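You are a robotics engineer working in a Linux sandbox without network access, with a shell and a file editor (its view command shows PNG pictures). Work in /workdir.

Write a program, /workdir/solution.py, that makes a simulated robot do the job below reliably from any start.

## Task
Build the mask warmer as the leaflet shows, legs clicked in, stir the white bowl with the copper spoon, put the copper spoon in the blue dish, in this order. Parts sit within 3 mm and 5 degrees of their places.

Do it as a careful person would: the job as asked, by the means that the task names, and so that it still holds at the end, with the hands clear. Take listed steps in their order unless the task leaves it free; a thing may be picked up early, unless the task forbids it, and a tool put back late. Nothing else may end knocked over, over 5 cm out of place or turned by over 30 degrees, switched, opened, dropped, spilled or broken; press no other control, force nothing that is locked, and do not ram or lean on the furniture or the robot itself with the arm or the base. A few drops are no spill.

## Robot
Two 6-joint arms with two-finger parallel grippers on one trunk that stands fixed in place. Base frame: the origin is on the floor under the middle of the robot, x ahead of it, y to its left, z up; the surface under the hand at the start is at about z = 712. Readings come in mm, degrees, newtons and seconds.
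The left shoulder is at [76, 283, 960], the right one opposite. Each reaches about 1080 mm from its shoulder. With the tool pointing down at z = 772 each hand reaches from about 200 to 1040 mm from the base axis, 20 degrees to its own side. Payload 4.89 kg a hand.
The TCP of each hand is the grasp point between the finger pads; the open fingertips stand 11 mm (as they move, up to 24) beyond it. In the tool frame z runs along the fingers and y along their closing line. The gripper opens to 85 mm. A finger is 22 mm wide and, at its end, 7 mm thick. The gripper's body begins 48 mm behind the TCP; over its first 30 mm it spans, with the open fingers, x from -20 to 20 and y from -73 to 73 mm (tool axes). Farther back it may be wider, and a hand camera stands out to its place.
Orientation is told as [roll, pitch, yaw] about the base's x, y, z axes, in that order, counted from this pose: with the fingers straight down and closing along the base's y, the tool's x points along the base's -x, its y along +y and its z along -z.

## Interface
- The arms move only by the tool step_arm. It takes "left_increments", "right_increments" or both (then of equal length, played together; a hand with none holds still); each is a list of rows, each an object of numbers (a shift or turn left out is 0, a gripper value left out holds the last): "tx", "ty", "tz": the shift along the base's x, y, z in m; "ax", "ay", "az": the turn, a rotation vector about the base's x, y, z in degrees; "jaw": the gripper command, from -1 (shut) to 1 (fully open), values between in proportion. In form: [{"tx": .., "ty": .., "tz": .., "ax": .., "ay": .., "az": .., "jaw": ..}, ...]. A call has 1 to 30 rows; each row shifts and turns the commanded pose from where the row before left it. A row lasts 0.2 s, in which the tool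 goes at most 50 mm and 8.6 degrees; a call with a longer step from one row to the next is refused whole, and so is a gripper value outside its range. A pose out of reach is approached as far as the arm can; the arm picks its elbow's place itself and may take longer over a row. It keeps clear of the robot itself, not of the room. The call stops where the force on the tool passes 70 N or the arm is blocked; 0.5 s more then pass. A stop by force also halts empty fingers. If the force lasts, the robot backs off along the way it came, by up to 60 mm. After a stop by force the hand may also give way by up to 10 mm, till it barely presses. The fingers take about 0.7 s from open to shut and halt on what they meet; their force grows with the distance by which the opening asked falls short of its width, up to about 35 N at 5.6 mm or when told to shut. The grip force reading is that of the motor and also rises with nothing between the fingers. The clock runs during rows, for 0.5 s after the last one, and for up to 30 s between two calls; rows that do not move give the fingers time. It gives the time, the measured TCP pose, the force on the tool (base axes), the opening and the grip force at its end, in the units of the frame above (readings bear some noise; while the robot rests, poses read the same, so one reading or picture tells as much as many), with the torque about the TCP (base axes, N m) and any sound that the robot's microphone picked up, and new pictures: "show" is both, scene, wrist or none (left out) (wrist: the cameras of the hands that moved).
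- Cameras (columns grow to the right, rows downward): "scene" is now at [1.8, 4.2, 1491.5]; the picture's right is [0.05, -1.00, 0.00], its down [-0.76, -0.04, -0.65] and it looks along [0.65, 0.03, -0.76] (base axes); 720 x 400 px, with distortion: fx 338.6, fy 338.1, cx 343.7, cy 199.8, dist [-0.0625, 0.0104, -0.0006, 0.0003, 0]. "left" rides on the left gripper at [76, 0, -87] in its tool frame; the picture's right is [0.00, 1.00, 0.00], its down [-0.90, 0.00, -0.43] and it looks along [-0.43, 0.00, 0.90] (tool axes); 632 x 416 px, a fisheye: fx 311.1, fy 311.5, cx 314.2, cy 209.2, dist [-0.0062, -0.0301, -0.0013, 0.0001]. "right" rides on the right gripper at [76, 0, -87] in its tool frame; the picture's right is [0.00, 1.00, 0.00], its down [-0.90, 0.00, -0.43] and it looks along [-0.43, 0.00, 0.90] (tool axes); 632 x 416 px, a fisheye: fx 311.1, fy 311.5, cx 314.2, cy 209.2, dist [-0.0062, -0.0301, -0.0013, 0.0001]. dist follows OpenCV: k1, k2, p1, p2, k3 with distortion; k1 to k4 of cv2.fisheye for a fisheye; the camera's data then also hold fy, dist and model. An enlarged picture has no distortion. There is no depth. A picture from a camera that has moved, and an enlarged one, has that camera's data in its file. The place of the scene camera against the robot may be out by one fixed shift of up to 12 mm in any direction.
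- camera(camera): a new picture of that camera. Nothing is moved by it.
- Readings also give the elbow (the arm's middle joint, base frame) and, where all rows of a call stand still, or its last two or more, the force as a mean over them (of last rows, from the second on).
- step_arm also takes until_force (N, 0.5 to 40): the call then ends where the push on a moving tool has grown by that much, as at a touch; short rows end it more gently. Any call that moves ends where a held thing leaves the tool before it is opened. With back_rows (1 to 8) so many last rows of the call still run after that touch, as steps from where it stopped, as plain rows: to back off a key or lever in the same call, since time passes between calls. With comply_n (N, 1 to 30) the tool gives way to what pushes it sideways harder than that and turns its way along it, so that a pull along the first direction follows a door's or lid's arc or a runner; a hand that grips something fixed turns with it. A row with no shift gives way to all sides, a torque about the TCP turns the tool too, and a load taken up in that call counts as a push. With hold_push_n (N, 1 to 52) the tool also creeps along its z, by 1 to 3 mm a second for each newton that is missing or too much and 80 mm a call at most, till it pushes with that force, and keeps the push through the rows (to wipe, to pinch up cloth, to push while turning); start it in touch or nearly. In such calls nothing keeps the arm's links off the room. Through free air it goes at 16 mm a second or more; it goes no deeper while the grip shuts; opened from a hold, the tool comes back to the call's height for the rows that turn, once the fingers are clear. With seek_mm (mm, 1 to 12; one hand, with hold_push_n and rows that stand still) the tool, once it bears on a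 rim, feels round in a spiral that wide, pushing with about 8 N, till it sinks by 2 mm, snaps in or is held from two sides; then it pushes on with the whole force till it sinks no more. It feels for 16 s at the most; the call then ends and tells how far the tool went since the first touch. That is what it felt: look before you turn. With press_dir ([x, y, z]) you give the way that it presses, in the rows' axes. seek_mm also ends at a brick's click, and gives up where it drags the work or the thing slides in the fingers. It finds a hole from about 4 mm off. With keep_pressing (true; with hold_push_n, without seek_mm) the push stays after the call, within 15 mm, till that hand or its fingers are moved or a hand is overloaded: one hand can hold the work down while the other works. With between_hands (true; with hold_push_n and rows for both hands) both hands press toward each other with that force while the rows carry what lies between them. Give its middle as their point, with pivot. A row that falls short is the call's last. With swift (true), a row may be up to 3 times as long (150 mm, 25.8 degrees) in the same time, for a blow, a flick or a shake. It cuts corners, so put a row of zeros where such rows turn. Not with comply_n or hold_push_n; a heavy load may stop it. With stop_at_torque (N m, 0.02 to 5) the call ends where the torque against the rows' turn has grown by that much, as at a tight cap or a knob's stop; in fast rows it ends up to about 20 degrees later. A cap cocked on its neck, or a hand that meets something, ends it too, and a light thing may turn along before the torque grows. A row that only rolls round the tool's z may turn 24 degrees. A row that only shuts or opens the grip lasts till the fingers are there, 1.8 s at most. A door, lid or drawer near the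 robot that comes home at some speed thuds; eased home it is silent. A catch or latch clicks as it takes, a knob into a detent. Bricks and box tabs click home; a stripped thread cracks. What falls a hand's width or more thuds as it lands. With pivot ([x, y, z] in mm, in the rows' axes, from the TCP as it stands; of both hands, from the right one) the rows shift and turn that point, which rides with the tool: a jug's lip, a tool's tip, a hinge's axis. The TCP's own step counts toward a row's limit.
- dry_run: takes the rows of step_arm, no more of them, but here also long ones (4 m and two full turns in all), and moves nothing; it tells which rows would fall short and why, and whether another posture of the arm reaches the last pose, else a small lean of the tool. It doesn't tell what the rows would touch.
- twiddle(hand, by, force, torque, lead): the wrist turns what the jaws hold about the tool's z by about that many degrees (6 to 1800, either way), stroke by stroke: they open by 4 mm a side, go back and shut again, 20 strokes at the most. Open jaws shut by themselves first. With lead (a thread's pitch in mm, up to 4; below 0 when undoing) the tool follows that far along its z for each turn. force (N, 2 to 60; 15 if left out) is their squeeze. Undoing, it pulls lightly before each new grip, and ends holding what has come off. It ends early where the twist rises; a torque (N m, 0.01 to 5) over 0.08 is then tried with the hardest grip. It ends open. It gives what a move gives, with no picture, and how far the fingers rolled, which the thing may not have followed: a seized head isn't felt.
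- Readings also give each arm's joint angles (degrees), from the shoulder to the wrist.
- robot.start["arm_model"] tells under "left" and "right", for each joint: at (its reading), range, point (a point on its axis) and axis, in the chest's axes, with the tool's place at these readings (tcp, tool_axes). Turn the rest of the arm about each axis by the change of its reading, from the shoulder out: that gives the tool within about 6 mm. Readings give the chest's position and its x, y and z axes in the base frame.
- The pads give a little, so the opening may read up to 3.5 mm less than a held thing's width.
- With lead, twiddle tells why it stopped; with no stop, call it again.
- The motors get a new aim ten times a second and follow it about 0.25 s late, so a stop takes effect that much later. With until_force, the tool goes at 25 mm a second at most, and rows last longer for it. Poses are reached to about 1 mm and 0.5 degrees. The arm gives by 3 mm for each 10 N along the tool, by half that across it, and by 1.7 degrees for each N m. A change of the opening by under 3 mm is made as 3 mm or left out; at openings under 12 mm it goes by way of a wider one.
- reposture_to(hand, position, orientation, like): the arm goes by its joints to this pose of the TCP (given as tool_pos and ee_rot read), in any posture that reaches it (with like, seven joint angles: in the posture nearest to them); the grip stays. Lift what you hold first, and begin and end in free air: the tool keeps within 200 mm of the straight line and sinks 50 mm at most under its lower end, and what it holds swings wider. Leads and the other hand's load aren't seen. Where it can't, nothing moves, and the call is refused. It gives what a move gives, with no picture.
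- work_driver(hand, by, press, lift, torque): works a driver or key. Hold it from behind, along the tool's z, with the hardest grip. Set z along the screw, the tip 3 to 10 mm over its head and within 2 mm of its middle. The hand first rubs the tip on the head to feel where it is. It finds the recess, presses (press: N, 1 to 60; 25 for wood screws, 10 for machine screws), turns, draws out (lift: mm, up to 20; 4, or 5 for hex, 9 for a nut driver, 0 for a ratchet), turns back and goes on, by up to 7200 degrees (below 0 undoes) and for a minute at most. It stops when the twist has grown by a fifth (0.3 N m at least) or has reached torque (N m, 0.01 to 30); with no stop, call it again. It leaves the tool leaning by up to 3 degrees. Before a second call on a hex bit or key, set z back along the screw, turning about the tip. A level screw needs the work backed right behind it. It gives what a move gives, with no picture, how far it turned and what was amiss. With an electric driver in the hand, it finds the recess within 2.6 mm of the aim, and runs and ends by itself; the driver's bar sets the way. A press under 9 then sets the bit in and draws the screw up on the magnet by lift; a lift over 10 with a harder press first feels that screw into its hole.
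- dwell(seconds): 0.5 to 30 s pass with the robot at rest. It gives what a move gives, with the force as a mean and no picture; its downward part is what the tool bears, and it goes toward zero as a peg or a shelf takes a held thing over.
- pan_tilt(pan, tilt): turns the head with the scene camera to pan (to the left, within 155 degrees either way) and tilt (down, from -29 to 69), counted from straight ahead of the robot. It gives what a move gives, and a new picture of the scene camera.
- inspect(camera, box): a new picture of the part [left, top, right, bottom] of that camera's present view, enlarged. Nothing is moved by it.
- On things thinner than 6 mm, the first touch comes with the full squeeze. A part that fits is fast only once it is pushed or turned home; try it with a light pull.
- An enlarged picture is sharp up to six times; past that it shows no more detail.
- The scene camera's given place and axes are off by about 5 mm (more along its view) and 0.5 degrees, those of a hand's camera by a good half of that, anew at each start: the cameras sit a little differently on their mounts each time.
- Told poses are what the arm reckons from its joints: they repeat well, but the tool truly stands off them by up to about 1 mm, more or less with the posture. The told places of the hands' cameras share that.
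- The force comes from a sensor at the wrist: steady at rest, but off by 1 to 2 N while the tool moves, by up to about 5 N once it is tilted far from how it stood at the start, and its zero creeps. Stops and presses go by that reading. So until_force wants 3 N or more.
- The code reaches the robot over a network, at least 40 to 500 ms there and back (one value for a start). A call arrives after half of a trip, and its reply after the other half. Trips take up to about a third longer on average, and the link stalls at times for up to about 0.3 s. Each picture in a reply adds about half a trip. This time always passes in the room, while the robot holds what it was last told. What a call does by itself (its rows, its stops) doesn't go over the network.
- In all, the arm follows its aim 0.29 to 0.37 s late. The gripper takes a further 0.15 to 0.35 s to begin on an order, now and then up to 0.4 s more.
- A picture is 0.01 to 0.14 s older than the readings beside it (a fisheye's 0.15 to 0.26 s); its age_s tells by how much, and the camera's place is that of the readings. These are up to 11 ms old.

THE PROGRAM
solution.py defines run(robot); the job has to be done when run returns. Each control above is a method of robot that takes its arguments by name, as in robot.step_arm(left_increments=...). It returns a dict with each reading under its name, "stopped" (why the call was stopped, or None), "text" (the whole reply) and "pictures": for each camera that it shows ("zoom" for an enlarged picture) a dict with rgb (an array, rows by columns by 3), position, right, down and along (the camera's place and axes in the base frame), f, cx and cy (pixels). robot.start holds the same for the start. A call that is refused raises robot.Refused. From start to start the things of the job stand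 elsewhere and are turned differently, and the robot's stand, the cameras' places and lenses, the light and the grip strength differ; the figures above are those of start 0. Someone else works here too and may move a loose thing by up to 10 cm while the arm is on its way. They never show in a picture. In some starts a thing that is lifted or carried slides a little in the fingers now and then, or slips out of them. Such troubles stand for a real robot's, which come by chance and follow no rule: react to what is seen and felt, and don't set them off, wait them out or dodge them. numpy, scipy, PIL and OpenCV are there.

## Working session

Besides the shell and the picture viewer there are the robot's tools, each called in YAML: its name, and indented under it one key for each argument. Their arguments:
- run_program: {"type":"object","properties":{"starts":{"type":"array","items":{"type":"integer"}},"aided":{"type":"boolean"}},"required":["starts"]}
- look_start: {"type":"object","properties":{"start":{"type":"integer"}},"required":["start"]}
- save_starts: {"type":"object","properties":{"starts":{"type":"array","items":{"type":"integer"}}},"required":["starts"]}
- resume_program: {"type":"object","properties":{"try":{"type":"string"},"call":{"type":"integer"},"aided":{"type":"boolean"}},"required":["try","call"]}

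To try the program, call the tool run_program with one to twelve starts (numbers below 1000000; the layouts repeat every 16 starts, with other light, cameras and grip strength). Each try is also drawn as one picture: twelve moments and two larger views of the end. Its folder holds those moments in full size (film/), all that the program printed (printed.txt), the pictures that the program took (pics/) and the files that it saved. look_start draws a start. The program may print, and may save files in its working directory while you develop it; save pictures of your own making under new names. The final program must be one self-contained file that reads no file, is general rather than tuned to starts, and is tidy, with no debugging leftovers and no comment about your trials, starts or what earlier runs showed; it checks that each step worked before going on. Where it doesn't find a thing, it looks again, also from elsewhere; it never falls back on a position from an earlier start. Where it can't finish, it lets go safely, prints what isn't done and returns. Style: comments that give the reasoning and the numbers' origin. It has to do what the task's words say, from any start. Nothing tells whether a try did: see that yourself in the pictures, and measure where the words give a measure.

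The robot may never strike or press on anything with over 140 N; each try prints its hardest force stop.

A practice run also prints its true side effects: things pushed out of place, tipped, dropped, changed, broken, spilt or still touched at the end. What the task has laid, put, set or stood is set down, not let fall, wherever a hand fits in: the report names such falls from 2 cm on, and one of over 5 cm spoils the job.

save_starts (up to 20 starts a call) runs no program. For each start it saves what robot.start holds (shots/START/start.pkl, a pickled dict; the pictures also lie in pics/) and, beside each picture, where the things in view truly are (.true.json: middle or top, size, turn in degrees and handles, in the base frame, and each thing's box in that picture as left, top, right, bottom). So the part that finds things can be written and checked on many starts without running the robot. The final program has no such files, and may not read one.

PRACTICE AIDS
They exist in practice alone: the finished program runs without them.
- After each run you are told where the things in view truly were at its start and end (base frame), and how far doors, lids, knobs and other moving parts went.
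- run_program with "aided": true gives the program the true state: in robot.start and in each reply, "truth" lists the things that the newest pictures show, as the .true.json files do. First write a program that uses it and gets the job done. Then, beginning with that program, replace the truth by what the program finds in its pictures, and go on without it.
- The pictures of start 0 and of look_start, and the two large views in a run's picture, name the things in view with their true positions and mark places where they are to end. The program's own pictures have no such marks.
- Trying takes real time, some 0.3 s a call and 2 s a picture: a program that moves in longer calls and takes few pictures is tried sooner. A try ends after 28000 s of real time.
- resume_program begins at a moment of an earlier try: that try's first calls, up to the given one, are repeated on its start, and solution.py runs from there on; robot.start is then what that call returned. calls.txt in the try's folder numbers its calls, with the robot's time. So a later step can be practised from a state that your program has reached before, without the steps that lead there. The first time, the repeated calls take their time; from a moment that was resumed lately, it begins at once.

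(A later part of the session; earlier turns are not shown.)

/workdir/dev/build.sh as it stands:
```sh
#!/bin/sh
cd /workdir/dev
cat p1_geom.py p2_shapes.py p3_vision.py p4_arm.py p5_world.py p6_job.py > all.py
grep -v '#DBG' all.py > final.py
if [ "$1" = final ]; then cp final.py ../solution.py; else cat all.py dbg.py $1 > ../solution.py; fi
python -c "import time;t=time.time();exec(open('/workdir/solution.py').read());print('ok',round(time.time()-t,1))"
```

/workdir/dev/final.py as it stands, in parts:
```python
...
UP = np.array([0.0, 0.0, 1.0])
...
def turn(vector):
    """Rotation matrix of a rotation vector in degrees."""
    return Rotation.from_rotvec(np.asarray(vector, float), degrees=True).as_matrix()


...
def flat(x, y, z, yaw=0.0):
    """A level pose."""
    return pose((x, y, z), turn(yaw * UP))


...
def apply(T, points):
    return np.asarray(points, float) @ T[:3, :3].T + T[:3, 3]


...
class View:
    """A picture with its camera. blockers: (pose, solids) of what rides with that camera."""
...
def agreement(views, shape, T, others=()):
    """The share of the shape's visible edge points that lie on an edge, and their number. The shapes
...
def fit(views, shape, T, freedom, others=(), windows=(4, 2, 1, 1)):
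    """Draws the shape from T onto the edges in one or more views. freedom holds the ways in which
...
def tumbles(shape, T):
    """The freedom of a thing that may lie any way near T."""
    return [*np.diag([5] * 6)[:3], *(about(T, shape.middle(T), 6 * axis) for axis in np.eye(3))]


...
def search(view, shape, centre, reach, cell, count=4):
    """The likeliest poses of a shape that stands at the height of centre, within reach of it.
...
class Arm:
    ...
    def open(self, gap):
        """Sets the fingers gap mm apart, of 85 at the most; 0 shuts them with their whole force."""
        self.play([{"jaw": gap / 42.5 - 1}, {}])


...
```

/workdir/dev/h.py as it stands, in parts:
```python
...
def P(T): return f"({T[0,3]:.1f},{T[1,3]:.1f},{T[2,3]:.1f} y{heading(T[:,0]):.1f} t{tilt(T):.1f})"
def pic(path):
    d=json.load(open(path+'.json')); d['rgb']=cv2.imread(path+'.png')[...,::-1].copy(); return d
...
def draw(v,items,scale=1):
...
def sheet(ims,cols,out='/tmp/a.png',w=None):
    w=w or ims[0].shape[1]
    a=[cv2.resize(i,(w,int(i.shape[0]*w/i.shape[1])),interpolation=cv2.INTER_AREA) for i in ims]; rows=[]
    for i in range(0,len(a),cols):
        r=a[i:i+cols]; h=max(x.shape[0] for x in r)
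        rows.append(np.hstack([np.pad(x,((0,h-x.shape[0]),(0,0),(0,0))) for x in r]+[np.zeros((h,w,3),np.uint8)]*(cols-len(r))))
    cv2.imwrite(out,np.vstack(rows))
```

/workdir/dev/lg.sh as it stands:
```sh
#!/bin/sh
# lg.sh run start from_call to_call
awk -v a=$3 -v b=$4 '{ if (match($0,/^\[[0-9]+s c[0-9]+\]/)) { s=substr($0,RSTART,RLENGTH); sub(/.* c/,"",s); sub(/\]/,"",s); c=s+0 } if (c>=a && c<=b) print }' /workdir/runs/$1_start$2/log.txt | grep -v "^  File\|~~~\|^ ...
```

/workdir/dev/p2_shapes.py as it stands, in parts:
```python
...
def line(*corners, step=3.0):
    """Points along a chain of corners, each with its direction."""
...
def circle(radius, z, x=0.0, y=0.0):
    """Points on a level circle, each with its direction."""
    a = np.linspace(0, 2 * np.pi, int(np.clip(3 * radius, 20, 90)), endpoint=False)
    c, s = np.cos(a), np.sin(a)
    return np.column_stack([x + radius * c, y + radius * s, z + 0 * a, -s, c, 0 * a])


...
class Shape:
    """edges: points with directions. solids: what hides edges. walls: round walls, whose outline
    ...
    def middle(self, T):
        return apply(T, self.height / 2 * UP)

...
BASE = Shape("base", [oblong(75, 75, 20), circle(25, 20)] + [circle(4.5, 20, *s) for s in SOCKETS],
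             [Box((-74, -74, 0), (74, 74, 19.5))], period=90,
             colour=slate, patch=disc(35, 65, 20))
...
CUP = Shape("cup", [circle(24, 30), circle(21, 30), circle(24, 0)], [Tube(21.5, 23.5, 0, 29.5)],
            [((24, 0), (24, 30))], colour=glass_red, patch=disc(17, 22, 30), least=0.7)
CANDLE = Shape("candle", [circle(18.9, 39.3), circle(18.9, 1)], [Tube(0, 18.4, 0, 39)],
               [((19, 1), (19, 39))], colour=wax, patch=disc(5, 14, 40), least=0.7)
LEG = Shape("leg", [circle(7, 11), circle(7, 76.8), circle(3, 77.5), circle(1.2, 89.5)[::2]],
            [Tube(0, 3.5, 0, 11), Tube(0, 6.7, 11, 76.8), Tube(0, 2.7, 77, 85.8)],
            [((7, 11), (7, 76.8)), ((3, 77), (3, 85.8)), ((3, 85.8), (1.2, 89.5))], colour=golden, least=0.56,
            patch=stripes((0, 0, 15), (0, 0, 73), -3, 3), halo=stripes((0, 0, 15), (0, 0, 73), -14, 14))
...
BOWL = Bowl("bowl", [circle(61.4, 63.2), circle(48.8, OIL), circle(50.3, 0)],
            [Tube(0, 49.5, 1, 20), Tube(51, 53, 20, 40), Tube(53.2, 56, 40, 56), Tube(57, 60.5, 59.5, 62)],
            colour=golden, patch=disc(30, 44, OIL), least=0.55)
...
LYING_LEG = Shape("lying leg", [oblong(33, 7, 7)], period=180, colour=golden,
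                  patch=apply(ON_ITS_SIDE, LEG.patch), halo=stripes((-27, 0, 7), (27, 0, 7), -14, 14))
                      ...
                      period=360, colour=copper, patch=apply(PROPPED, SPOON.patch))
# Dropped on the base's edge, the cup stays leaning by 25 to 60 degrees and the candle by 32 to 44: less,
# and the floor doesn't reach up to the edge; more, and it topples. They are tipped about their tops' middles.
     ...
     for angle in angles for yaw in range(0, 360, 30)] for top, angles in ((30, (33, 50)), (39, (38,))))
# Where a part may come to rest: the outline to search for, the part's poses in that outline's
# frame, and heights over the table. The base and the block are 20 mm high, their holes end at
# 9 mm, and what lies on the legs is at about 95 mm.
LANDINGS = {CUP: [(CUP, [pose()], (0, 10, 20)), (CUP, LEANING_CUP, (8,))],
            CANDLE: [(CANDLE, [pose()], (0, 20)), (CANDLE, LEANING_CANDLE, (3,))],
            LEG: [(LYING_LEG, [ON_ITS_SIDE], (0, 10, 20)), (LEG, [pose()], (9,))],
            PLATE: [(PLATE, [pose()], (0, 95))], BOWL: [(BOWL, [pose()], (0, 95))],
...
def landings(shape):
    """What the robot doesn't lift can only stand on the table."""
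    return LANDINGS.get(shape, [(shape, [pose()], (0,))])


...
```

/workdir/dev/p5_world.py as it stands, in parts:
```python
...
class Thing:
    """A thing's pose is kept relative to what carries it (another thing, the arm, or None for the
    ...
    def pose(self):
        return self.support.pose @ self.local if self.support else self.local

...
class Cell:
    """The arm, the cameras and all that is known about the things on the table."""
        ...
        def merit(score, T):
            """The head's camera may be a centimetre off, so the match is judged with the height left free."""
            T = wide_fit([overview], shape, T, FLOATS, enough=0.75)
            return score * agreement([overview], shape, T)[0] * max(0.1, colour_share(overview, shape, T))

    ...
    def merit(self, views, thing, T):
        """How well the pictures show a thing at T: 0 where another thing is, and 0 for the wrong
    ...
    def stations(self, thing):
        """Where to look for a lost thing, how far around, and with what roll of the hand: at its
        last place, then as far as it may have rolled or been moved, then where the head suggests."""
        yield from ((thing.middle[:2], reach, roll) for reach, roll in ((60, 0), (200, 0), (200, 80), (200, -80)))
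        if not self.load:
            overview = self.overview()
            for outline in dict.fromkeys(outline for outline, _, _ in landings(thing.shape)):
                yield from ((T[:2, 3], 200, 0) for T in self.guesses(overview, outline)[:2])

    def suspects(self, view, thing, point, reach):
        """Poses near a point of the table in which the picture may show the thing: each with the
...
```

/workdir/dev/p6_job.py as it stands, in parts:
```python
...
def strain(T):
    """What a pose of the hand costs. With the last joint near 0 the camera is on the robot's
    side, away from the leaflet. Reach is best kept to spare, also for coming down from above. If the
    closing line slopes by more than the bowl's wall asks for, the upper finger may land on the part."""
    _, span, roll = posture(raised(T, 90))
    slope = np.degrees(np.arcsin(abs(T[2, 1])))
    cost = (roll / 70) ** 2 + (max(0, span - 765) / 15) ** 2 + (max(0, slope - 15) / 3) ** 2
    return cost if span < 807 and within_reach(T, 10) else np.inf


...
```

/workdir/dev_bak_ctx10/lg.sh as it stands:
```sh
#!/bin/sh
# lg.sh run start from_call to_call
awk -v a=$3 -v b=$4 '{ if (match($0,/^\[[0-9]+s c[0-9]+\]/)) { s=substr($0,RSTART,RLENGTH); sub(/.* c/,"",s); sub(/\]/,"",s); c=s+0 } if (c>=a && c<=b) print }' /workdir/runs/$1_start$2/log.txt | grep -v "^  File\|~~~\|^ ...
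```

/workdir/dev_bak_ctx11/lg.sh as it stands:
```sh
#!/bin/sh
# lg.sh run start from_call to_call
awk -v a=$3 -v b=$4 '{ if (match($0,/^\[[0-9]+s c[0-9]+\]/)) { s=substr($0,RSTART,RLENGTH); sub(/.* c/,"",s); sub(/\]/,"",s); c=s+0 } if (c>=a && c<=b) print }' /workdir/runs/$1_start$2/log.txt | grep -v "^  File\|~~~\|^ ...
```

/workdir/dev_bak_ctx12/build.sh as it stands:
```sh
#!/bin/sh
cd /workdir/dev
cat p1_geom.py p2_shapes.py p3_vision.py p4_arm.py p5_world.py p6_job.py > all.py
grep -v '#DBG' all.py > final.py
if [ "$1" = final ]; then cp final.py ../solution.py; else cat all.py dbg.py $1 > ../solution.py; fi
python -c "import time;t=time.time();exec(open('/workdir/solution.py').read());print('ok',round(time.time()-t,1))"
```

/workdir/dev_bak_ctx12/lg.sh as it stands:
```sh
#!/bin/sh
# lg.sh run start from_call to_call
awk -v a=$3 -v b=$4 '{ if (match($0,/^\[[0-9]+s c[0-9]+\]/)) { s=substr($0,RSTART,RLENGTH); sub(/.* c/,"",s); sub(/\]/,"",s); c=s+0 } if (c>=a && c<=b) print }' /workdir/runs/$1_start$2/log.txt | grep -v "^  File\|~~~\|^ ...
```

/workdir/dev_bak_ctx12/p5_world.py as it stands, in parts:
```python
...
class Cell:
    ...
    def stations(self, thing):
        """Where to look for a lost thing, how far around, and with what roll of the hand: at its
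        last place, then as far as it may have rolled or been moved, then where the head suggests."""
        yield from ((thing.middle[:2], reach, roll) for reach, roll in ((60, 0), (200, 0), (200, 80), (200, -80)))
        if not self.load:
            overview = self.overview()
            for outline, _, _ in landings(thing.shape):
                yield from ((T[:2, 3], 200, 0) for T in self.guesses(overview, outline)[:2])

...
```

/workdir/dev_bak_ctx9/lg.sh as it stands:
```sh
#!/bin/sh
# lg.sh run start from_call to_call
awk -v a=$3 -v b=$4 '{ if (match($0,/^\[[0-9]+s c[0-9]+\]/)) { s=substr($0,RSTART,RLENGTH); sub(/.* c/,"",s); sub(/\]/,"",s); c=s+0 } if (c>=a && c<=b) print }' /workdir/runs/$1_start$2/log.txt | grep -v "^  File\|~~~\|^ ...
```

```bash
cd /workdir/dev; sed -i 's/    slope = np.degrees(np.arcsin(abs(T\[2, 1\])))/    slope = heading((norm(T[:2, 1]), abs(T[2, 1])))/' p6_job.py; ./build.sh; cat > t38.py <<'E'
exec(open('h.py').read())
_p=P
R='/workdir/runs/069_start212/pics/'
c=Cell.__new__(Cell); c.table=712.; c.calibrated=True; c.arm=None
base=Thing(BASE,flat(732.5,31,712,45)); bowl=Thing(BOWL,flat(621,-111,712)); cup=Thing(CUP,flat(640,-3,712)); cup.doubtful=True
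c.things=[base,bowl,cup]
for n,reach in (('055_zoom',60),('058_left',200),('064_left',200),('070_left',200),('060_zoom',60)):
    v=View(pic(R+n)); t=time.time()
    S=list(c.suspects(v,cup,np.array([650,10.]),reach))
    m=sorted([(c.merit([v],cup,s[0])-s[2],i) for i,s in enumerate(S)],reverse=True)[:4]
    print(n,len(S),round(time.time()-t,1),[(round(a,2),P(S[i][0]),CUP.middle(S[i][0]).round()) for a,i in m])
E
python t38.py
```

```text
ok 0.4
055_zoom 216 4.1 [(np.float64(0.35), '(646.4,5.3,724.8 y-59.6 t33.0)', array([639.,   1., 737.])), (np.float64(0.34), '(642.2,7.6,730.7 y-33.5 t50.0)', array([636.,  -2., 740.])), (np.float64(0.34), '(642.0,-2.0,724.8 y-53.8 t33.0)', array([635.,  -7., 737.])), (np.float64(0.33), '(647.5,3.2,730.7 y-53.1 t50.0)', array([638.,  -4., 740.]))]
058_left 216 4.5 [(np.float64(0.41), '(632.4,2.7,732.0 y0.0 t0.0)', array([632.,   3., 747.])), (np.float64(0.39), '(635.2,0.4,722.0 y-0.0 t0.0)', array([635.,   0., 737.])), (np.float64(0.37), '(649.1,-7.3,724.8 y-119.4 t33.0)', array([642.,  -3., 737.])), (np.float64(0.37), '(642.7,9.5,730.7 y-32.1 t50.0)', array([637.,  -0., 740.]))]
064_left 216 3.8 [(np.float64(0.43), '(643.1,1.2,724.8 y-34.9 t33.0)', array([638.,  -6., 737.])), (np.float64(0.38), '(638.9,7.8,724.8 y-0.2 t33.0)', array([639.,  -0., 737.])), (np.float64(0.38), '(624.8,-0.6,724.8 y1.8 t33.0)', array([625.,  -9., 737.])), (np.float64(0.37), '(634.3,-8.7,712.0 y0.0 t0.0)', array([634.,  -9., 727.]))]
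070_left 216 3.8 [(np.float64(0.4), '(638.5,-5.4,712.0 y0.0 t0.0)', array([638.,  -5., 727.])), (np.float64(0.39), '(635.5,-7.9,724.8 y149.5 t33.0)', array([640.,  -1., 737.])), (np.float64(0.37), '(643.6,-10.8,724.8 y179.2 t33.0)', array([644.,  -3., 737.])), (np.float64(0.35), '(645.4,12.6,724.8 y-30.1 t33.0)', array([641.,   6., 737.]))]
060_zoom 216 4.1 [(np.float64(0.35), '(649.3,4.4,724.8 y-56.2 t33.0)', array([643.,  -0., 737.])), (np.float64(0.33), '(635.1,-9.7,730.7 y152.6 t50.0)', array([640.,   1., 740.])), (np.float64(0.32), '(645.6,7.7,724.8 y-33.5 t33.0)', array([641.,   1., 737.])), (np.float64(0.31), '(634.2,-11.3,724.8 y151.4 t33.0)', array([638.,  -4., 737.]))]
```

```bash
cd /workdir/dev; cat > t39.py <<'E'
exec(open('h.py').read())
R='/workdir/runs/069_start212/pics/'
vs=[View(pic(R+n)) for n in ('055_zoom','060_zoom','067_zoom')]
res=[]
for a in (25,35,45,60,80):
  for yaw in range(0,360,30):
    Rm=turn(yaw*UP)@turn((0,a,0)); T=pose((640,-3,738),Rm)@pose((0,0,-15))
    out=[]
    for v in vs:
        F=fit([v],CUP,T,tumbles(CUP,T)); out.append((agreement([v],CUP,F)[0],F))
    res.append((sum(o[0] for o in out),a,yaw,out))
res.sort(key=lambda r:-r[0])
for r in res[:3]: print(r[1:3],[(round(s,2),CUP.middle(F).round(),F[:3,2].round(2)) for s,F in r[3]])
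sheet([draw(v,[(CUP,F)]) for v,(s,F) in zip(vs,res[0][3])],2)
E
python t39.py
```

```text
(45, 210) [(np.float64(0.86), array([639.,  -3., 734.]), array([-0.49, -0.49,  0.72])), (np.float64(0.77), array([639.,  -4., 731.]), array([-0.51, -0.49,  0.71])), (np.float64(0.72), array([639.,  -3., 734.]), array([-0.5 , -0.47,  0.73]))]
(35, 210) [(np.float64(0.51), array([639.,  -2., 735.]), array([-0.45, -0.31,  0.84])), (np.float64(0.87), array([639.,  -4., 731.]), array([-0.49, -0.49,  0.72])), (np.float64(0.63), array([638.,  -2., 738.]), array([-0.47, -0.32,  0.82]))]
(45, 240) [(np.float64(0.48), array([639.,  -3., 736.]), array([-0.4 , -0.57,  0.71])), (np.float64(0.63), array([640.,  -3., 734.]), array([-0.47, -0.55,  0.7 ])), (np.float64(0.5), array([639.,  -3., 737.]), array([-0.37, -0.59,  0.72]))]
```

View /tmp/a.png

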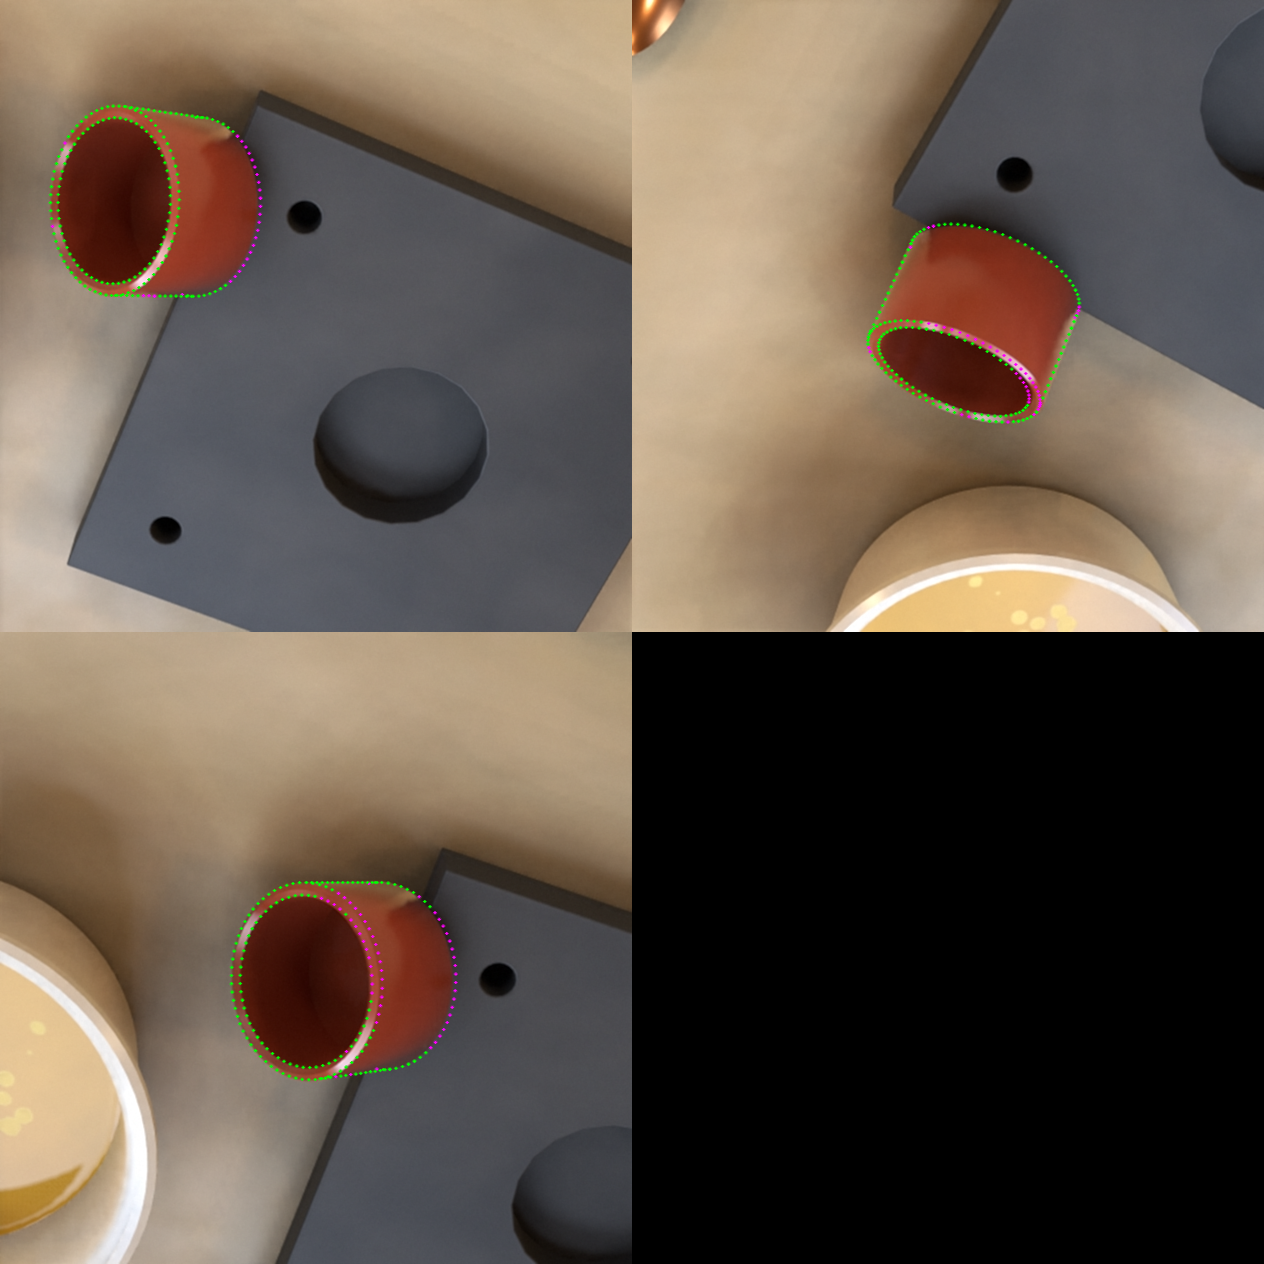

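```bash
cd /workdir/dev; python3 - <<'E'
s=open('p2_shapes.py').read()
a=s.index("# Dropped on the base's edge, the cup stays"); b=s.index("# Where a part may come to rest")
new='''

def leaning(shape, *angles):
    """The landing of a round part with one side of its floor on the table and the other on an edge.
    It is sought at the first of its angles, by its top and the raised half of its floor."""
    rests = [pose(np.sin(np.radians(angle)) * np.array([-shape.height, 0, shape.radius]), turn((0, angle, 0)))
             for angle in angles]
    top, floor = (circle(shape.radius, z)[:, :3] for z in (shape.height, 0))
    edges = [line(*apply(rests[0], points)) for points in (top, floor[floor[:, 0] < 0])]
    return Shape("leaning", edges, period=360, colour=shape.colour, patch=apply(rests[0], shape.patch)), rests, (0,)


'''
s=s[:a]+new+s[b:]
old=s[s.index("# 9 mm, and what lies on the legs"):s.index("            LEG: [(LYING_LEG")]
new='''# 9 mm, and what lies on the legs is at about 95 mm. On the base's edge the cup can lean by 25 to 60
# degrees and the candle by 32 to 44: less, and the floor doesn't reach up to it; more, and they topple.
LANDINGS = {CUP: [(CUP, [pose()], (0, 10, 20)), leaning(CUP, 42, 30, 54)],
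            CANDLE: [(CANDLE, [pose()], (0, 20)), leaning(CANDLE, 38)],
'''
s=s.replace(old,new)
open('p2_shapes.py','w').write(s)
s=open('p5_world.py').read()
s=s.replace("for outline in dict.fromkeys(outline for outline, _, _ in landings(thing.shape)):","for outline, _, _ in landings(thing.shape):")
open('p5_world.py','w').write(s)
E
./build.sh; python t38.py
```

```text
ok 0.5
055_zoom 48 1.6 [(np.float64(0.65), '(645.9,4.5,723.5 y-124.0 t43.8)', array([639.,  -3., 734.])), (np.float64(0.58), '(646.0,5.0,724.2 y-125.0 t48.4)', array([638.,  -3., 734.])), (np.float64(0.52), '(642.9,5.7,728.1 y-131.3 t42.0)', array([636.,  -2., 739.])), (np.float64(0.46), '(644.8,8.2,731.4 y-128.2 t54.0)', array([637.,  -1., 740.]))]
058_left 48 1.2 [(np.float64(0.42), '(644.3,8.7,731.4 y-129.7 t54.0)', array([637.,  -1., 740.])), (np.float64(0.41), '(638.9,-8.8,724.0 y94.4 t30.0)', array([638.,  -1., 737.])), (np.float64(0.41), '(632.4,2.7,732.0 y0.0 t0.0)', array([632.,   3., 747.])), (np.float64(0.41), '(643.2,7.2,728.1 y-127.3 t42.0)', array([637.,  -1., 739.]))]
064_left 48 1.0 [(np.float64(0.41), '(644.9,-2.9,724.0 y-144.9 t30.0)', array([639.,  -7., 737.])), (np.float64(0.4), '(645.7,0.8,728.1 y-138.0 t42.0)', array([638.,  -6., 739.])), (np.float64(0.39), '(650.8,2.1,731.4 y-142.8 t54.0)', array([641.,  -5., 740.])), (np.float64(0.37), '(634.3,-8.7,712.0 y0.0 t0.0)', array([634.,  -9., 727.]))]
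070_left 48 1.4 [(np.float64(0.45), '(652.1,8.5,731.4 y-135.3 t54.0)', array([643.,  -0., 740.])), (np.float64(0.43), '(647.7,10.5,730.8 y-136.0 t50.6)', array([640.,   2., 740.])), (np.float64(0.41), '(648.7,9.3,728.1 y-132.2 t42.0)', array([642.,   2., 739.])), (np.float64(0.4), '(638.5,-5.4,712.0 y0.0 t0.0)', array([638.,  -5., 727.]))]
060_zoom 48 1.6 [(np.float64(0.59), '(647.4,6.9,728.1 y-132.6 t42.0)', array([641.,  -0., 739.])), (np.float64(0.39), '(647.5,8.3,728.6 y-124.7 t44.4)', array([641.,   0., 739.])), (np.float64(0.39), '(645.4,6.8,724.0 y-128.8 t30.0)', array([641.,   1., 737.])), (np.float64(0.38), '(643.0,-8.0,724.0 y98.1 t30.0)', array([642.,  -1., 737.]))]
```

run_program:
  starts: [212]

```text
start 212: the program ran to its end; ended at 680 s after 283 calls; force stops 0; side effects: none; picture: runs/070_start212/film.png
truly, at the start (base frame, mm): red candle cup middle [501.0, -40.0, 727.0], turned -76.0 degrees; beeswax candle middle [463.0, 25.0, 732.0], turned 66.0 degrees; warming plate middle [920.0, 146.0, 721.0], turned -4.0 degrees; white bowl middle [621.0, -111.0, 744.0], turned 25.0 degrees; brass leg middle [885.0, 370.0, 765.0], turned -57.0 degrees; brass leg middle [843.0, 343.0, 765.0], turned -57.0 degrees; brass leg middle [801.0, 316.0, 765.0], turned -57.0 degrees; brass leg middle [759.0, 289.0, 765.0], turned -57.0 degrees; copper spoon middle [611.0, 160.0, 720.0], turned -120.0 degrees; blue dish top [490.0, -185.0, 715.0], turned -42.0 degrees; blue dish middle [490.0, -185.0, 719.0], turned -42.0 degrees; wrapped shea bar middle [411.0, -298.0, 722.0], turned -127.0 degrees; flat oil bottle middle [477.0, -354.0, 721.0], turned -55.0 degrees; honey tin middle [347.0, -241.0, 722.0], turned -135.0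 degrees; leg block middle [822.0, 329.0, 722.0], turned -147.0 degrees
truly, at the end (base frame, mm): red candle cup middle [731.0, 30.0, 734.0], turned -60.0 degrees; beeswax candle middle [731.0, 29.0, 743.0], turned 82.0 degrees; warming plate middle [731.0, 30.0, 807.0], turned -44.0 degrees; white bowl middle [730.0, 30.0, 835.0], turned 38.0 degrees; brass leg middle [658.0, 29.0, 766.0], turned -69.0 degrees; brass leg middle [731.0, 103.0, 766.0], turned -71.0 degrees; brass leg middle [733.0, -44.0, 766.0], turned -86.0 degrees; copper spoon middle [489.0, -183.0, 724.0], turned 137.0 degrees; blue dish top [490.0, -185.0, 715.0], turned -42.0 degrees; pink gift box left side middle [303.0, -569.0, 713.0], turned to 0.0 degrees (shut 90.0, open 0.0); second window handle middle [767.0, -617.0, 1077.0], turned to 0.0 degrees (shut 0.0, open 90.0); pink gift box left back ear middle [235.0, -636.0, 713.0], turned to 0.0 degrees (shut 90.0, open 0.0)
truly, parts that move: pink gift box left side turns from 90 (shut) to 0 (open) degrees: 0 at the start, 0 to 0 on the way, 0 at the end; second window handle turns from 0 (shut) to 90 (open) degrees: 0 at the start, 0 to 0 on the way, 0 at the end; pink gift box left back ear turns from 90 (shut) to 0 (open) degrees: 0 at the start, 0 to 0 on the way, 0 at the end; pink gift box inner wall turns from 90 (shut) to 0 (open) degrees: 0 at the start, 0 to 0 on the way, 0 at the end; pink gift box wall top turns from 90 (shut) to 0 (open) degrees: -0 at the start, -0 to -0 on the way, -0 at the end
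cpu 97 ['[399s c173] the plate is no longer there'] | The job is done.
```

```bash
cd /workdir/dev; grep -n "calibrate \|feel_table\|survey\| spot \(base\|bowl\)" ../runs/070_start212/log.txt | cut -c1-260 | head -6; grep -c "left the tool" ../runs/070_start212/log.txt; sed -n 36,41p ../runs/069_start212/calls.txt; head -3 ../runs/069_start212/calls.txt; grep -n "pick " ../runs/070_start212/log.txt | cut -c1-110
```

```text
1:[9s c6] survey [('base', [722.0, 38.0]), ('leg block', [810.0, 335.0]), ('dish', [480.0, -172.0]), ('bowl', [610.0, -104.0]), ('plate', [908.0, 152.0]), ('cup', [492.0, -32.0]), ('candle', [458.0, 32.0]), ('spoon', [605.0, 162.0])]
2:[38s c9] #1 spot base ok (731.3,31.5,708.4 y45.0 t0.0) d=[ 1.8 -0.4 -3.6] r=[0.  0.  0.7] ag=0.93/355 col=1.00
5:[52s c14] feel_table 712.6
6:[58s c16] #2 calibrate base ok (732.2,31.3,707.7 y45.0 t0.1) d=[-0.6 -1.7 -4.9] r=[ 0.1 -0.1 -0.8] ag=0.88/355 col=1.00
7:[65s c18] #3 calibrate base ok (730.4,31.8,709.1 y45.0 t0.2) d=[ 1.2  0.5 -3.5] r=[-0.2 -0.  -0.9] ag=0.80/355 col=0.97
8:[71s c20] #4 calibrate base ok (731.4,29.2,708.9 y45.0 t0.2) d=[-0.5  0.4 -3.7] r=[ 0.  -0.2 -0.8] ag=0.84/355 col=1.00
0
36 106.8 s step_arm
37 108.7 s step_arm
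38 112.2 s step_arm
39 112.3 s inspect
40 113.9 s step_arm
41 115.8 s step_arm
1 4.9 s step_arm
2 9.4 s step_arm
3 9.5 s inspect
11:[81s c24] pick ('cup', '(501.1,-40.0,712.6 y-0.0 t0.0)', array([-34., 524.,   4.]), [[0.0, 0.0, -1.0], [0.0
14:[91s c30] #7 pick cup ok (501.8,-40.5,712.6 y2.2 t0.0) d=[0.1 0.2 0. ] r=[0.  0.  2.2] ag=0.93/199 col=0.73
26:[124s c46] pick ('candle', '(463.8,24.7,712.6 y-0.0 t0.0)', array([-31., 451.,   1.]), [[0.0, 0.0, -1.0], [
29:[134s c52] #14 pick candle ok (464.4,24.4,712.6 y1.3 t0.0) d=[0.2 0.3 0. ] r=[0.  0.  1.3] ag=0.93/122 col=
43:[177s c73] pick ('leg', '(759.5,288.7,721.6 y32.8 t0.0)', array([  0., 603.,   3.]), [[0.0, 0.0, -1.0], [0.
46:[190s c79] #23 pick leg ok (760.1,288.4,721.6 y32.8 t0.0) d=[ 0.4 -0.1  0. ] r=[0. 0. 0.] ag=0.86/130 col=0
61:[226s c98] pick ('leg', '(801.1,315.5,721.6 y32.8 t0.0)', array([  2., 640.,   1.]), [[0.0, 0.0, -1.0], [0.
64:[239s c104] #30 pick leg ok (802.0,315.4,721.6 y32.8 t0.0) d=[ 0.1 -0.2  0. ] r=[0. 0. 0.] ag=0.81/129 col=
79:[274s c122] pick ('leg', '(843.5,342.9,721.6 y32.8 t0.0)', array([  4., 679.,  -1.]), [[0.0, 0.0, -1.0], [0
82:[288s c128] #37 pick leg ok (844.3,342.7,721.6 y32.8 t0.0) d=[ 0.5 -0.2  0. ] r=[0. 0. 0.] ag=0.73/131 col=
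97:[323s c146] pick ('leg', '(885.5,369.8,721.6 y32.8 t0.0)', array([  6., 720.,  -3.]), [[0.0, 0.0, -1.0], [0
100:[337s c152] #44 pick leg ok (886.2,369.5,721.6 y32.8 t0.0) d=[ 0.1 -0.4  0. ] r=[ 0.  0. -0.] ag=0.76/130 
116:[391s c170] pick ('plate', '(920.9,145.9,712.6 y85.7 t0.0)', array([ -6., 762.,  24.]), [[0.0, 0.0, -1.0],
131:[427s c185] pick ('plate', '(915.9,232.4,712.6 y89.1 t0.0)', array([ -0., 736.,  22.]), [[0.0, 0.0, -1.0],
135:[439s c192] #56 pick plate ok (916.9,232.8,712.6 y89.0 t0.0) d=[0.1 0.2 0. ] r=[ 0.   0.  -0.2] ag=0.83/32
149:[476s c209] pick ('bowl', '(620.8,-111.3,712.6 y-0.0 t0.0)', array([-42., 667.,  -3.]), [[0.16, 0.16, -0.9
152:[488s c215] #64 pick bowl ok (621.4,-111.4,712.6 y-1.6 t0.0) d=[0.2 0.4 0. ] r=[ 0.   0.  -1.6] ag=0.74/12
166:[534s c234] pick ('spoon', '(611.9,159.9,712.6 y-119.7 t0.0)', array([ -1., 521.,  60.]), [[0.31, -0.0, -0
170:[553s c242] #73 pick spoon ok (611.9,160.7,712.6 y-119.9 t0.0) d=[0.  0.3 0. ] r=[0.  0.  0.1] ag=0.79/112
```

```bash
cd /workdir/dev; L=../runs/070_start212/log.txt; sed -n 9p $L | cut -c1-200; N=$(grep -m1 "pick cup ok" $L | sed 's/.*#\([0-9]*\) .*/\1/'); M=$(sed -n 9p $L | python3 -c "
import sys,re
s=sys.stdin.read(); m=re.search(r'array\(\[(.*?)\]',s); print('['+m.group(1)+']')"); echo $N $M
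python mkstage.py 070_start212 $N 712.6 "$M" 1 "cup.put(flat(650,0,712.6),None); cup.doubtful=True; job.arm.open(85); steps=job.steps; job.steps=lambda: steps()[:3]" && ./build.sh stage.py; tail -8 stage.py | cut -c1-200
```

```text
[71s c20] calibrate (array([-0.8, -0.1, -3.7,  0. , -0.1,  0. ]), '(731.9,30.7,712.6 y45.0 t0.0)')
7 [-0.8, -0.1, -3.7, 0. , -0.1, 0. ]
ok 0.4
    for t,s in [(cup,base),(candle,cup),(plate,base),(bowl,plate)]:
        if apart(t.pose,s.pose)<8: t.put(t.pose,s)
    for t in legs: t.put(t.pose,base if apart(t.pose,base.pose)<80 else block)
    cup.put(flat(650,0,712.6),None); cup.doubtful=True; job.arm.open(85); steps=job.steps; job.steps=lambda: steps()[:3]
    steps=job.steps()[1:]
    while steps and job.attempt(*steps[0]): steps.pop(0)
    job.attempt("take the hand away", job.withdraw)
    print("Not done: " + "; ".join(task for task, _ in steps) + "." if steps else "The job is done.")
```

resume_program:
  try: "069_start212"
  call: 38

```text
start 212: the program ran to its end; ended at 256 s after 60 calls; force stops 0; side effects: none; picture: runs/071_start212/film.png
truly, at the start (base frame, mm): red candle cup middle [501.0, -40.0, 727.0], turned -76.0 degrees; beeswax candle middle [463.0, 25.0, 732.0], turned 66.0 degrees; warming plate middle [920.0, 146.0, 721.0], turned -4.0 degrees; white bowl middle [621.0, -111.0, 744.0], turned 25.0 degrees; brass leg middle [885.0, 370.0, 765.0], turned -57.0 degrees; brass leg middle [843.0, 343.0, 765.0], turned -57.0 degrees; brass leg middle [801.0, 316.0, 765.0], turned -57.0 degrees; brass leg middle [759.0, 289.0, 765.0], turned -57.0 degrees; copper spoon middle [611.0, 160.0, 720.0], turned -120.0 degrees; blue dish top [490.0, -185.0, 715.0], turned -42.0 degrees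; blue dish middle [490.0, -185.0, 719.0], turned -42.0 degrees; wrapped shea bar middle [411.0, -298.0, 722.0], turned -127.0 degrees; flat oil bottle middle [477.0, -354.0, 721.0], turned -55.0 degrees; honey tin middle [347.0, -241.0, 722.0], turned -135.0 degrees; leg block middle [822.0, 329.0, 722.0], turned -147.0 degrees
truly, at the end (base frame, mm): red candle cup middle [732.0, 31.0, 734.0], turned 27.0 degrees; beeswax candle middle [732.0, 31.0, 743.0], turned 81.0 degrees; warming plate middle [920.0, 146.0, 721.0], turned -4.0 degrees; white bowl middle [627.0, -113.0, 744.0], turned 39.0 degrees; brass leg middle [885.0, 370.0, 765.0], turned -57.0 degrees; brass leg middle [843.0, 343.0, 765.0], turned -57.0 degrees; brass leg middle [801.0, 316.0, 765.0], turned -57.0 degrees; brass leg middle [759.0, 289.0, 765.0], turned -57.0 degrees; copper spoon middle [611.0, 160.0, 720.0], turned -120.0 degrees; blue dish top [490.0, -185.0, 715.0], turned -42.0 degrees; pink gift box left side middle [303.0, -569.0, 713.0], turned to 0.0 degrees (shut 90.0, open 0.0); second window handle middle [767.0, -617.0, 1077.0], turned to 0.0 degrees (shut 0.0, open 90.0); pink gift box left back ear middle [235.0, -636.0, 713.0], turned to 0.0 degrees (shut 90.0, open 0.0)
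truly, parts that move: pink gift box left side turns from 90 (shut) to 0 (open) degrees: 0 at the start, 0 to 0 on the way, 0 at the end; second window handle turns from 0 (shut) to 90 (open) degrees: 0 at the start, 0 to 0 on the way, 0 at the end; pink gift box left back ear turns from 90 (shut) to 0 (open) degrees: 0 at the start, 0 to 0 on the way, 0 at the end; pink gift box inner wall turns from 90 (shut) to 0 (open) degrees: 0 at the start, 0 to 0 on the way, 0 at the end
cpu 36 [] | The job is done.
```

```bash
cd /workdir/dev; ./lg.sh 071 212 0 40 200; ls ../runs/071_start212/film
```

```text
[116s c6] #1 spot base ok (732.9,31.1,712.6 y45.0 t0.0) d=[-0.5 0.4 0. ] r=[0. 0. 0.7] ag=0.89/355 col=1.00
 ranked cup 1 [(0.66, '(647.4,3.8,727.4 y-124.7 t43.7)'), (0.64, '(646.1,3.9,728.7 y-133.8 t42.0)'), (0.43, '(642.1,-13.7,728.7 y104.2 t42.0)')]
[128s c11] #2 borne_out cup ok (645.9,1.7,723.5 y-124.6 t44.1) d=[-1.4 -2.2 -4. ] r=[ 0.3 -0.2 0.1] ag=0.95/203 col=0.78
[128s c11] #3 borne_out cup ok (645.9,2.6,728.7 y-135.6 t42.0) d=[-0.2 -1.4 0. ] r=[ 0. -0. -1.9] ag=0.71/205 col=0.63
[128s c11] #4 borne_out cup NO (643.4,-13.0,728.7 y109.0 t42.0) d=[1.3 0.7 0. ] r=[0. 0. 4.8] ag=0.35/189 col=0.81
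[128s c11] #5 borne_out cup NO (641.9,-10.4,724.6 y101.1 t30.0) d=[-0.8 -1.4 0. ] r=[-0. -0. -3.2] ag=0.38/184 col=0.86
[128s c11] #6 borne_out cup NO (648.5,7.1,732.0 y-131.8 t54.0) d=[ 1.1 -1.5 0. ] r=[ 0. -0. -4.1] ag=0.44/204 col=0.98
[128s c11] #7 borne_out cup NO (642.2,-14.6,723.0 y103.4 t42.1) d=[-2. 1.3 0.5] r=[ 4.5 2. -1.5] ag=0.33/181 col=0.78
[128s c11] #8 borne_out cup NO (643.2,-12.2,723.4 y104.8 t35.2) d=[-1.4 2.2 1.1] r=[5.6 1.2 0.2] ag=0.43/184 col=0.81
[128s c11] #9 borne_out cup ok (646.1,2.2,724.5 y-130.1 t44.5) d=[-1. -5. -6.8] r=[-4.6 4.2 -4.5] ag=0.87/204 col=0.80
 ranked cup 1 [(0.72, '(645.9,1.7,723.5 y-124.6 t44.1)'), (0.65, '(646.1,2.2,724.5 y-130.1 t44.5)'), (0.63, '(645.9,2.6,728.7 y-135.6 t42.0)')]
[144s c15] #10 borne_out cup ok (647.0,4.3,730.9 y-130.7 t44.6) d=[-0.4 0.4 3.4] r=[ 2.8 1.6 -3.1] ag=0.86/405 col=0.61
[144s c15] #11 borne_out cup ok (646.7,3.2,728.7 y-134.8 t42.0) d=[ 0.6 -0.8 0. ] r=[ 0. -0. -1.1] ag=0.83/406 col=0.59
[144s c15] #12 borne_out cup NO (642.9,-13.0,728.7 y106.4 t42.0) d=[0.8 0.7 0. ] r=[0. 0. 2.2] ag=0.55/392 col=0.68
[144s c15] #13 borne_out cup NO (642.9,-9.8,724.6 y103.2 t30.0) d=[ 0.2 -0.8 0. ] r=[-0. -0. -1.] ag=0.45/382 col=0.61
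[144s c15] #14 borne_out cup ok (647.6,5.5,732.0 y-131.2 t54.0) d=[ 0.2 -3.1 0. ] r=[ 0. -0. -3.5] ag=0.70/407 col=0.81
[144s c15] #15 borne_out cup NO (643.2,-14.4,722.9 y103.7 t44.0) d=[-0.9 1.5 0.4] r=[ 2.7 1.4 -1.1] ag=0.47/365 col=0.68
[144s c15] #16 borne_out cup NO (643.3,-13.3,724.4 y104.6 t38.7) d=[-1.2 1.1 2.1] r=[ 2.2 0.8 -0.4] ag=0.57/390 col=0.73
[144s c15] #17 borne_out cup ok (647.1,4.5,730.7 y-120.8 t48.0) d=[-0. -2.7 -0.6] r=[-4.5 -1. 0.4] ag=0.88/406 col=0.73
 ranked cup 2 [(0.78, '(646.7,3.2,728.7 y-134.8 t42.0)'), (0.71, '(647.1,4.5,730.7 y-120.8 t48.0)'), (0.69, '(647.0,4.3,730.9 y-130.7 t44.6)')]
[144s c15] seek ('cup', '(646.7,3.2,728.7 y-134.8 t42.0)')
[144s c15] pick ('cup', '(646.7,3.2,728.7 y-134.8 t42.0)', ([-40., 602., -82.]), [[0.0, 0.0, -1.0], [0.0, 0.0, 37.2]], 'camx', np.float64(-1.0))
[169s c18] #18 confirm cup ok (645.8,2.4,728.7 y-134.8 t42.0) d=[-1. -0.8 0. ] r=[ 0. -0. 0.] ag=0.73/200 col=0.56
[175s c20] creep (False, ([ 0.4, -0.5, 1.7]), [0.3, -0.2, 1.9], '')
[175s c21] #19 pick cup ok (646.0,2.4,728.7 y-134.9 t42.0) d=[0.2 0. 0. ] r=[-0. 0. -0.1] ag=0.71/198 col=0.61
[178s c22] [629.5, -16.4, 762.3] w 48.1 g 24.7 F [0.9, 0.3, 12.2] []
[182s c25] #20 check_load cup ok (648.2,0.4,758.3 y-135.2 t43.8) d=[ 0.1 0.1 -1.3] r=[ 1.4 -1.1 0.2] ag=0.91/186 col=0.54
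 in hand cup [ 0.1 0.1 -1.3] [-0.2 1.8 0. ] w 48.1 slide 1.9
[182s c25] bring [-20. 654. 6.]
[191s c28] #21 confirm base ok (732.6,30.6,712.6 y44.9 t0.0) d=[-0.2 -0.5 0. ] r=[ 0. 0. -0.1] ag=0.71/269 col=0.65
[191s c29] #22 check_load cup ok (732.3,31.5,747.8 y-30.0 t1.0) d=[-0.6 0. 0.2] r=[0.3 0.6 0. ] ag=0.96/190 col=0.51
 in hand cup [-0.6 0. 0.2] [-0.1 0.7 0. ] w 48.1 slide 0.4
[195s c30] line_up [ 0. -0.1 17.4]
[198s c31] creep (True, ([ 0.1, -0.1, 3.9]), [-0.6, -0.7, 0.6], '(732.8,30.4,720.5 y-30.0 t0.4)')
[206s c36] #23 check_seated cup ok (732.6,30.9,720.4 y-30.1 t0.7) d=[-0.1 0.2 0.8] r=[ 0.1 -0.7 -0. ] ag=1.00/154 col=0.44
[212s c39] #24 spot candle ok (463.6,24.4,712.6 y-0.0 t0.0) d=[0. 0.8 0. ] r=[ 0. 0. -0.] ag=0.99/124 col=1.00
[212s c39] pick ('candle', '(463.6,24.4,712.6 y0.0 t0.0)', ([-31., 451., 1.]), [[0.0, 0.0, -1.0], [0.0, 0.0, 51.15]], 'camx', np.float64(-0.9))
00_0s.png
01_36s.png
02_57s.png
03_69s.png
04_91s.png
05_104s.png
06_120s.png
07_139s.png
08_180s.png
09_202s.png
10_239s.png
11_256s.png
```

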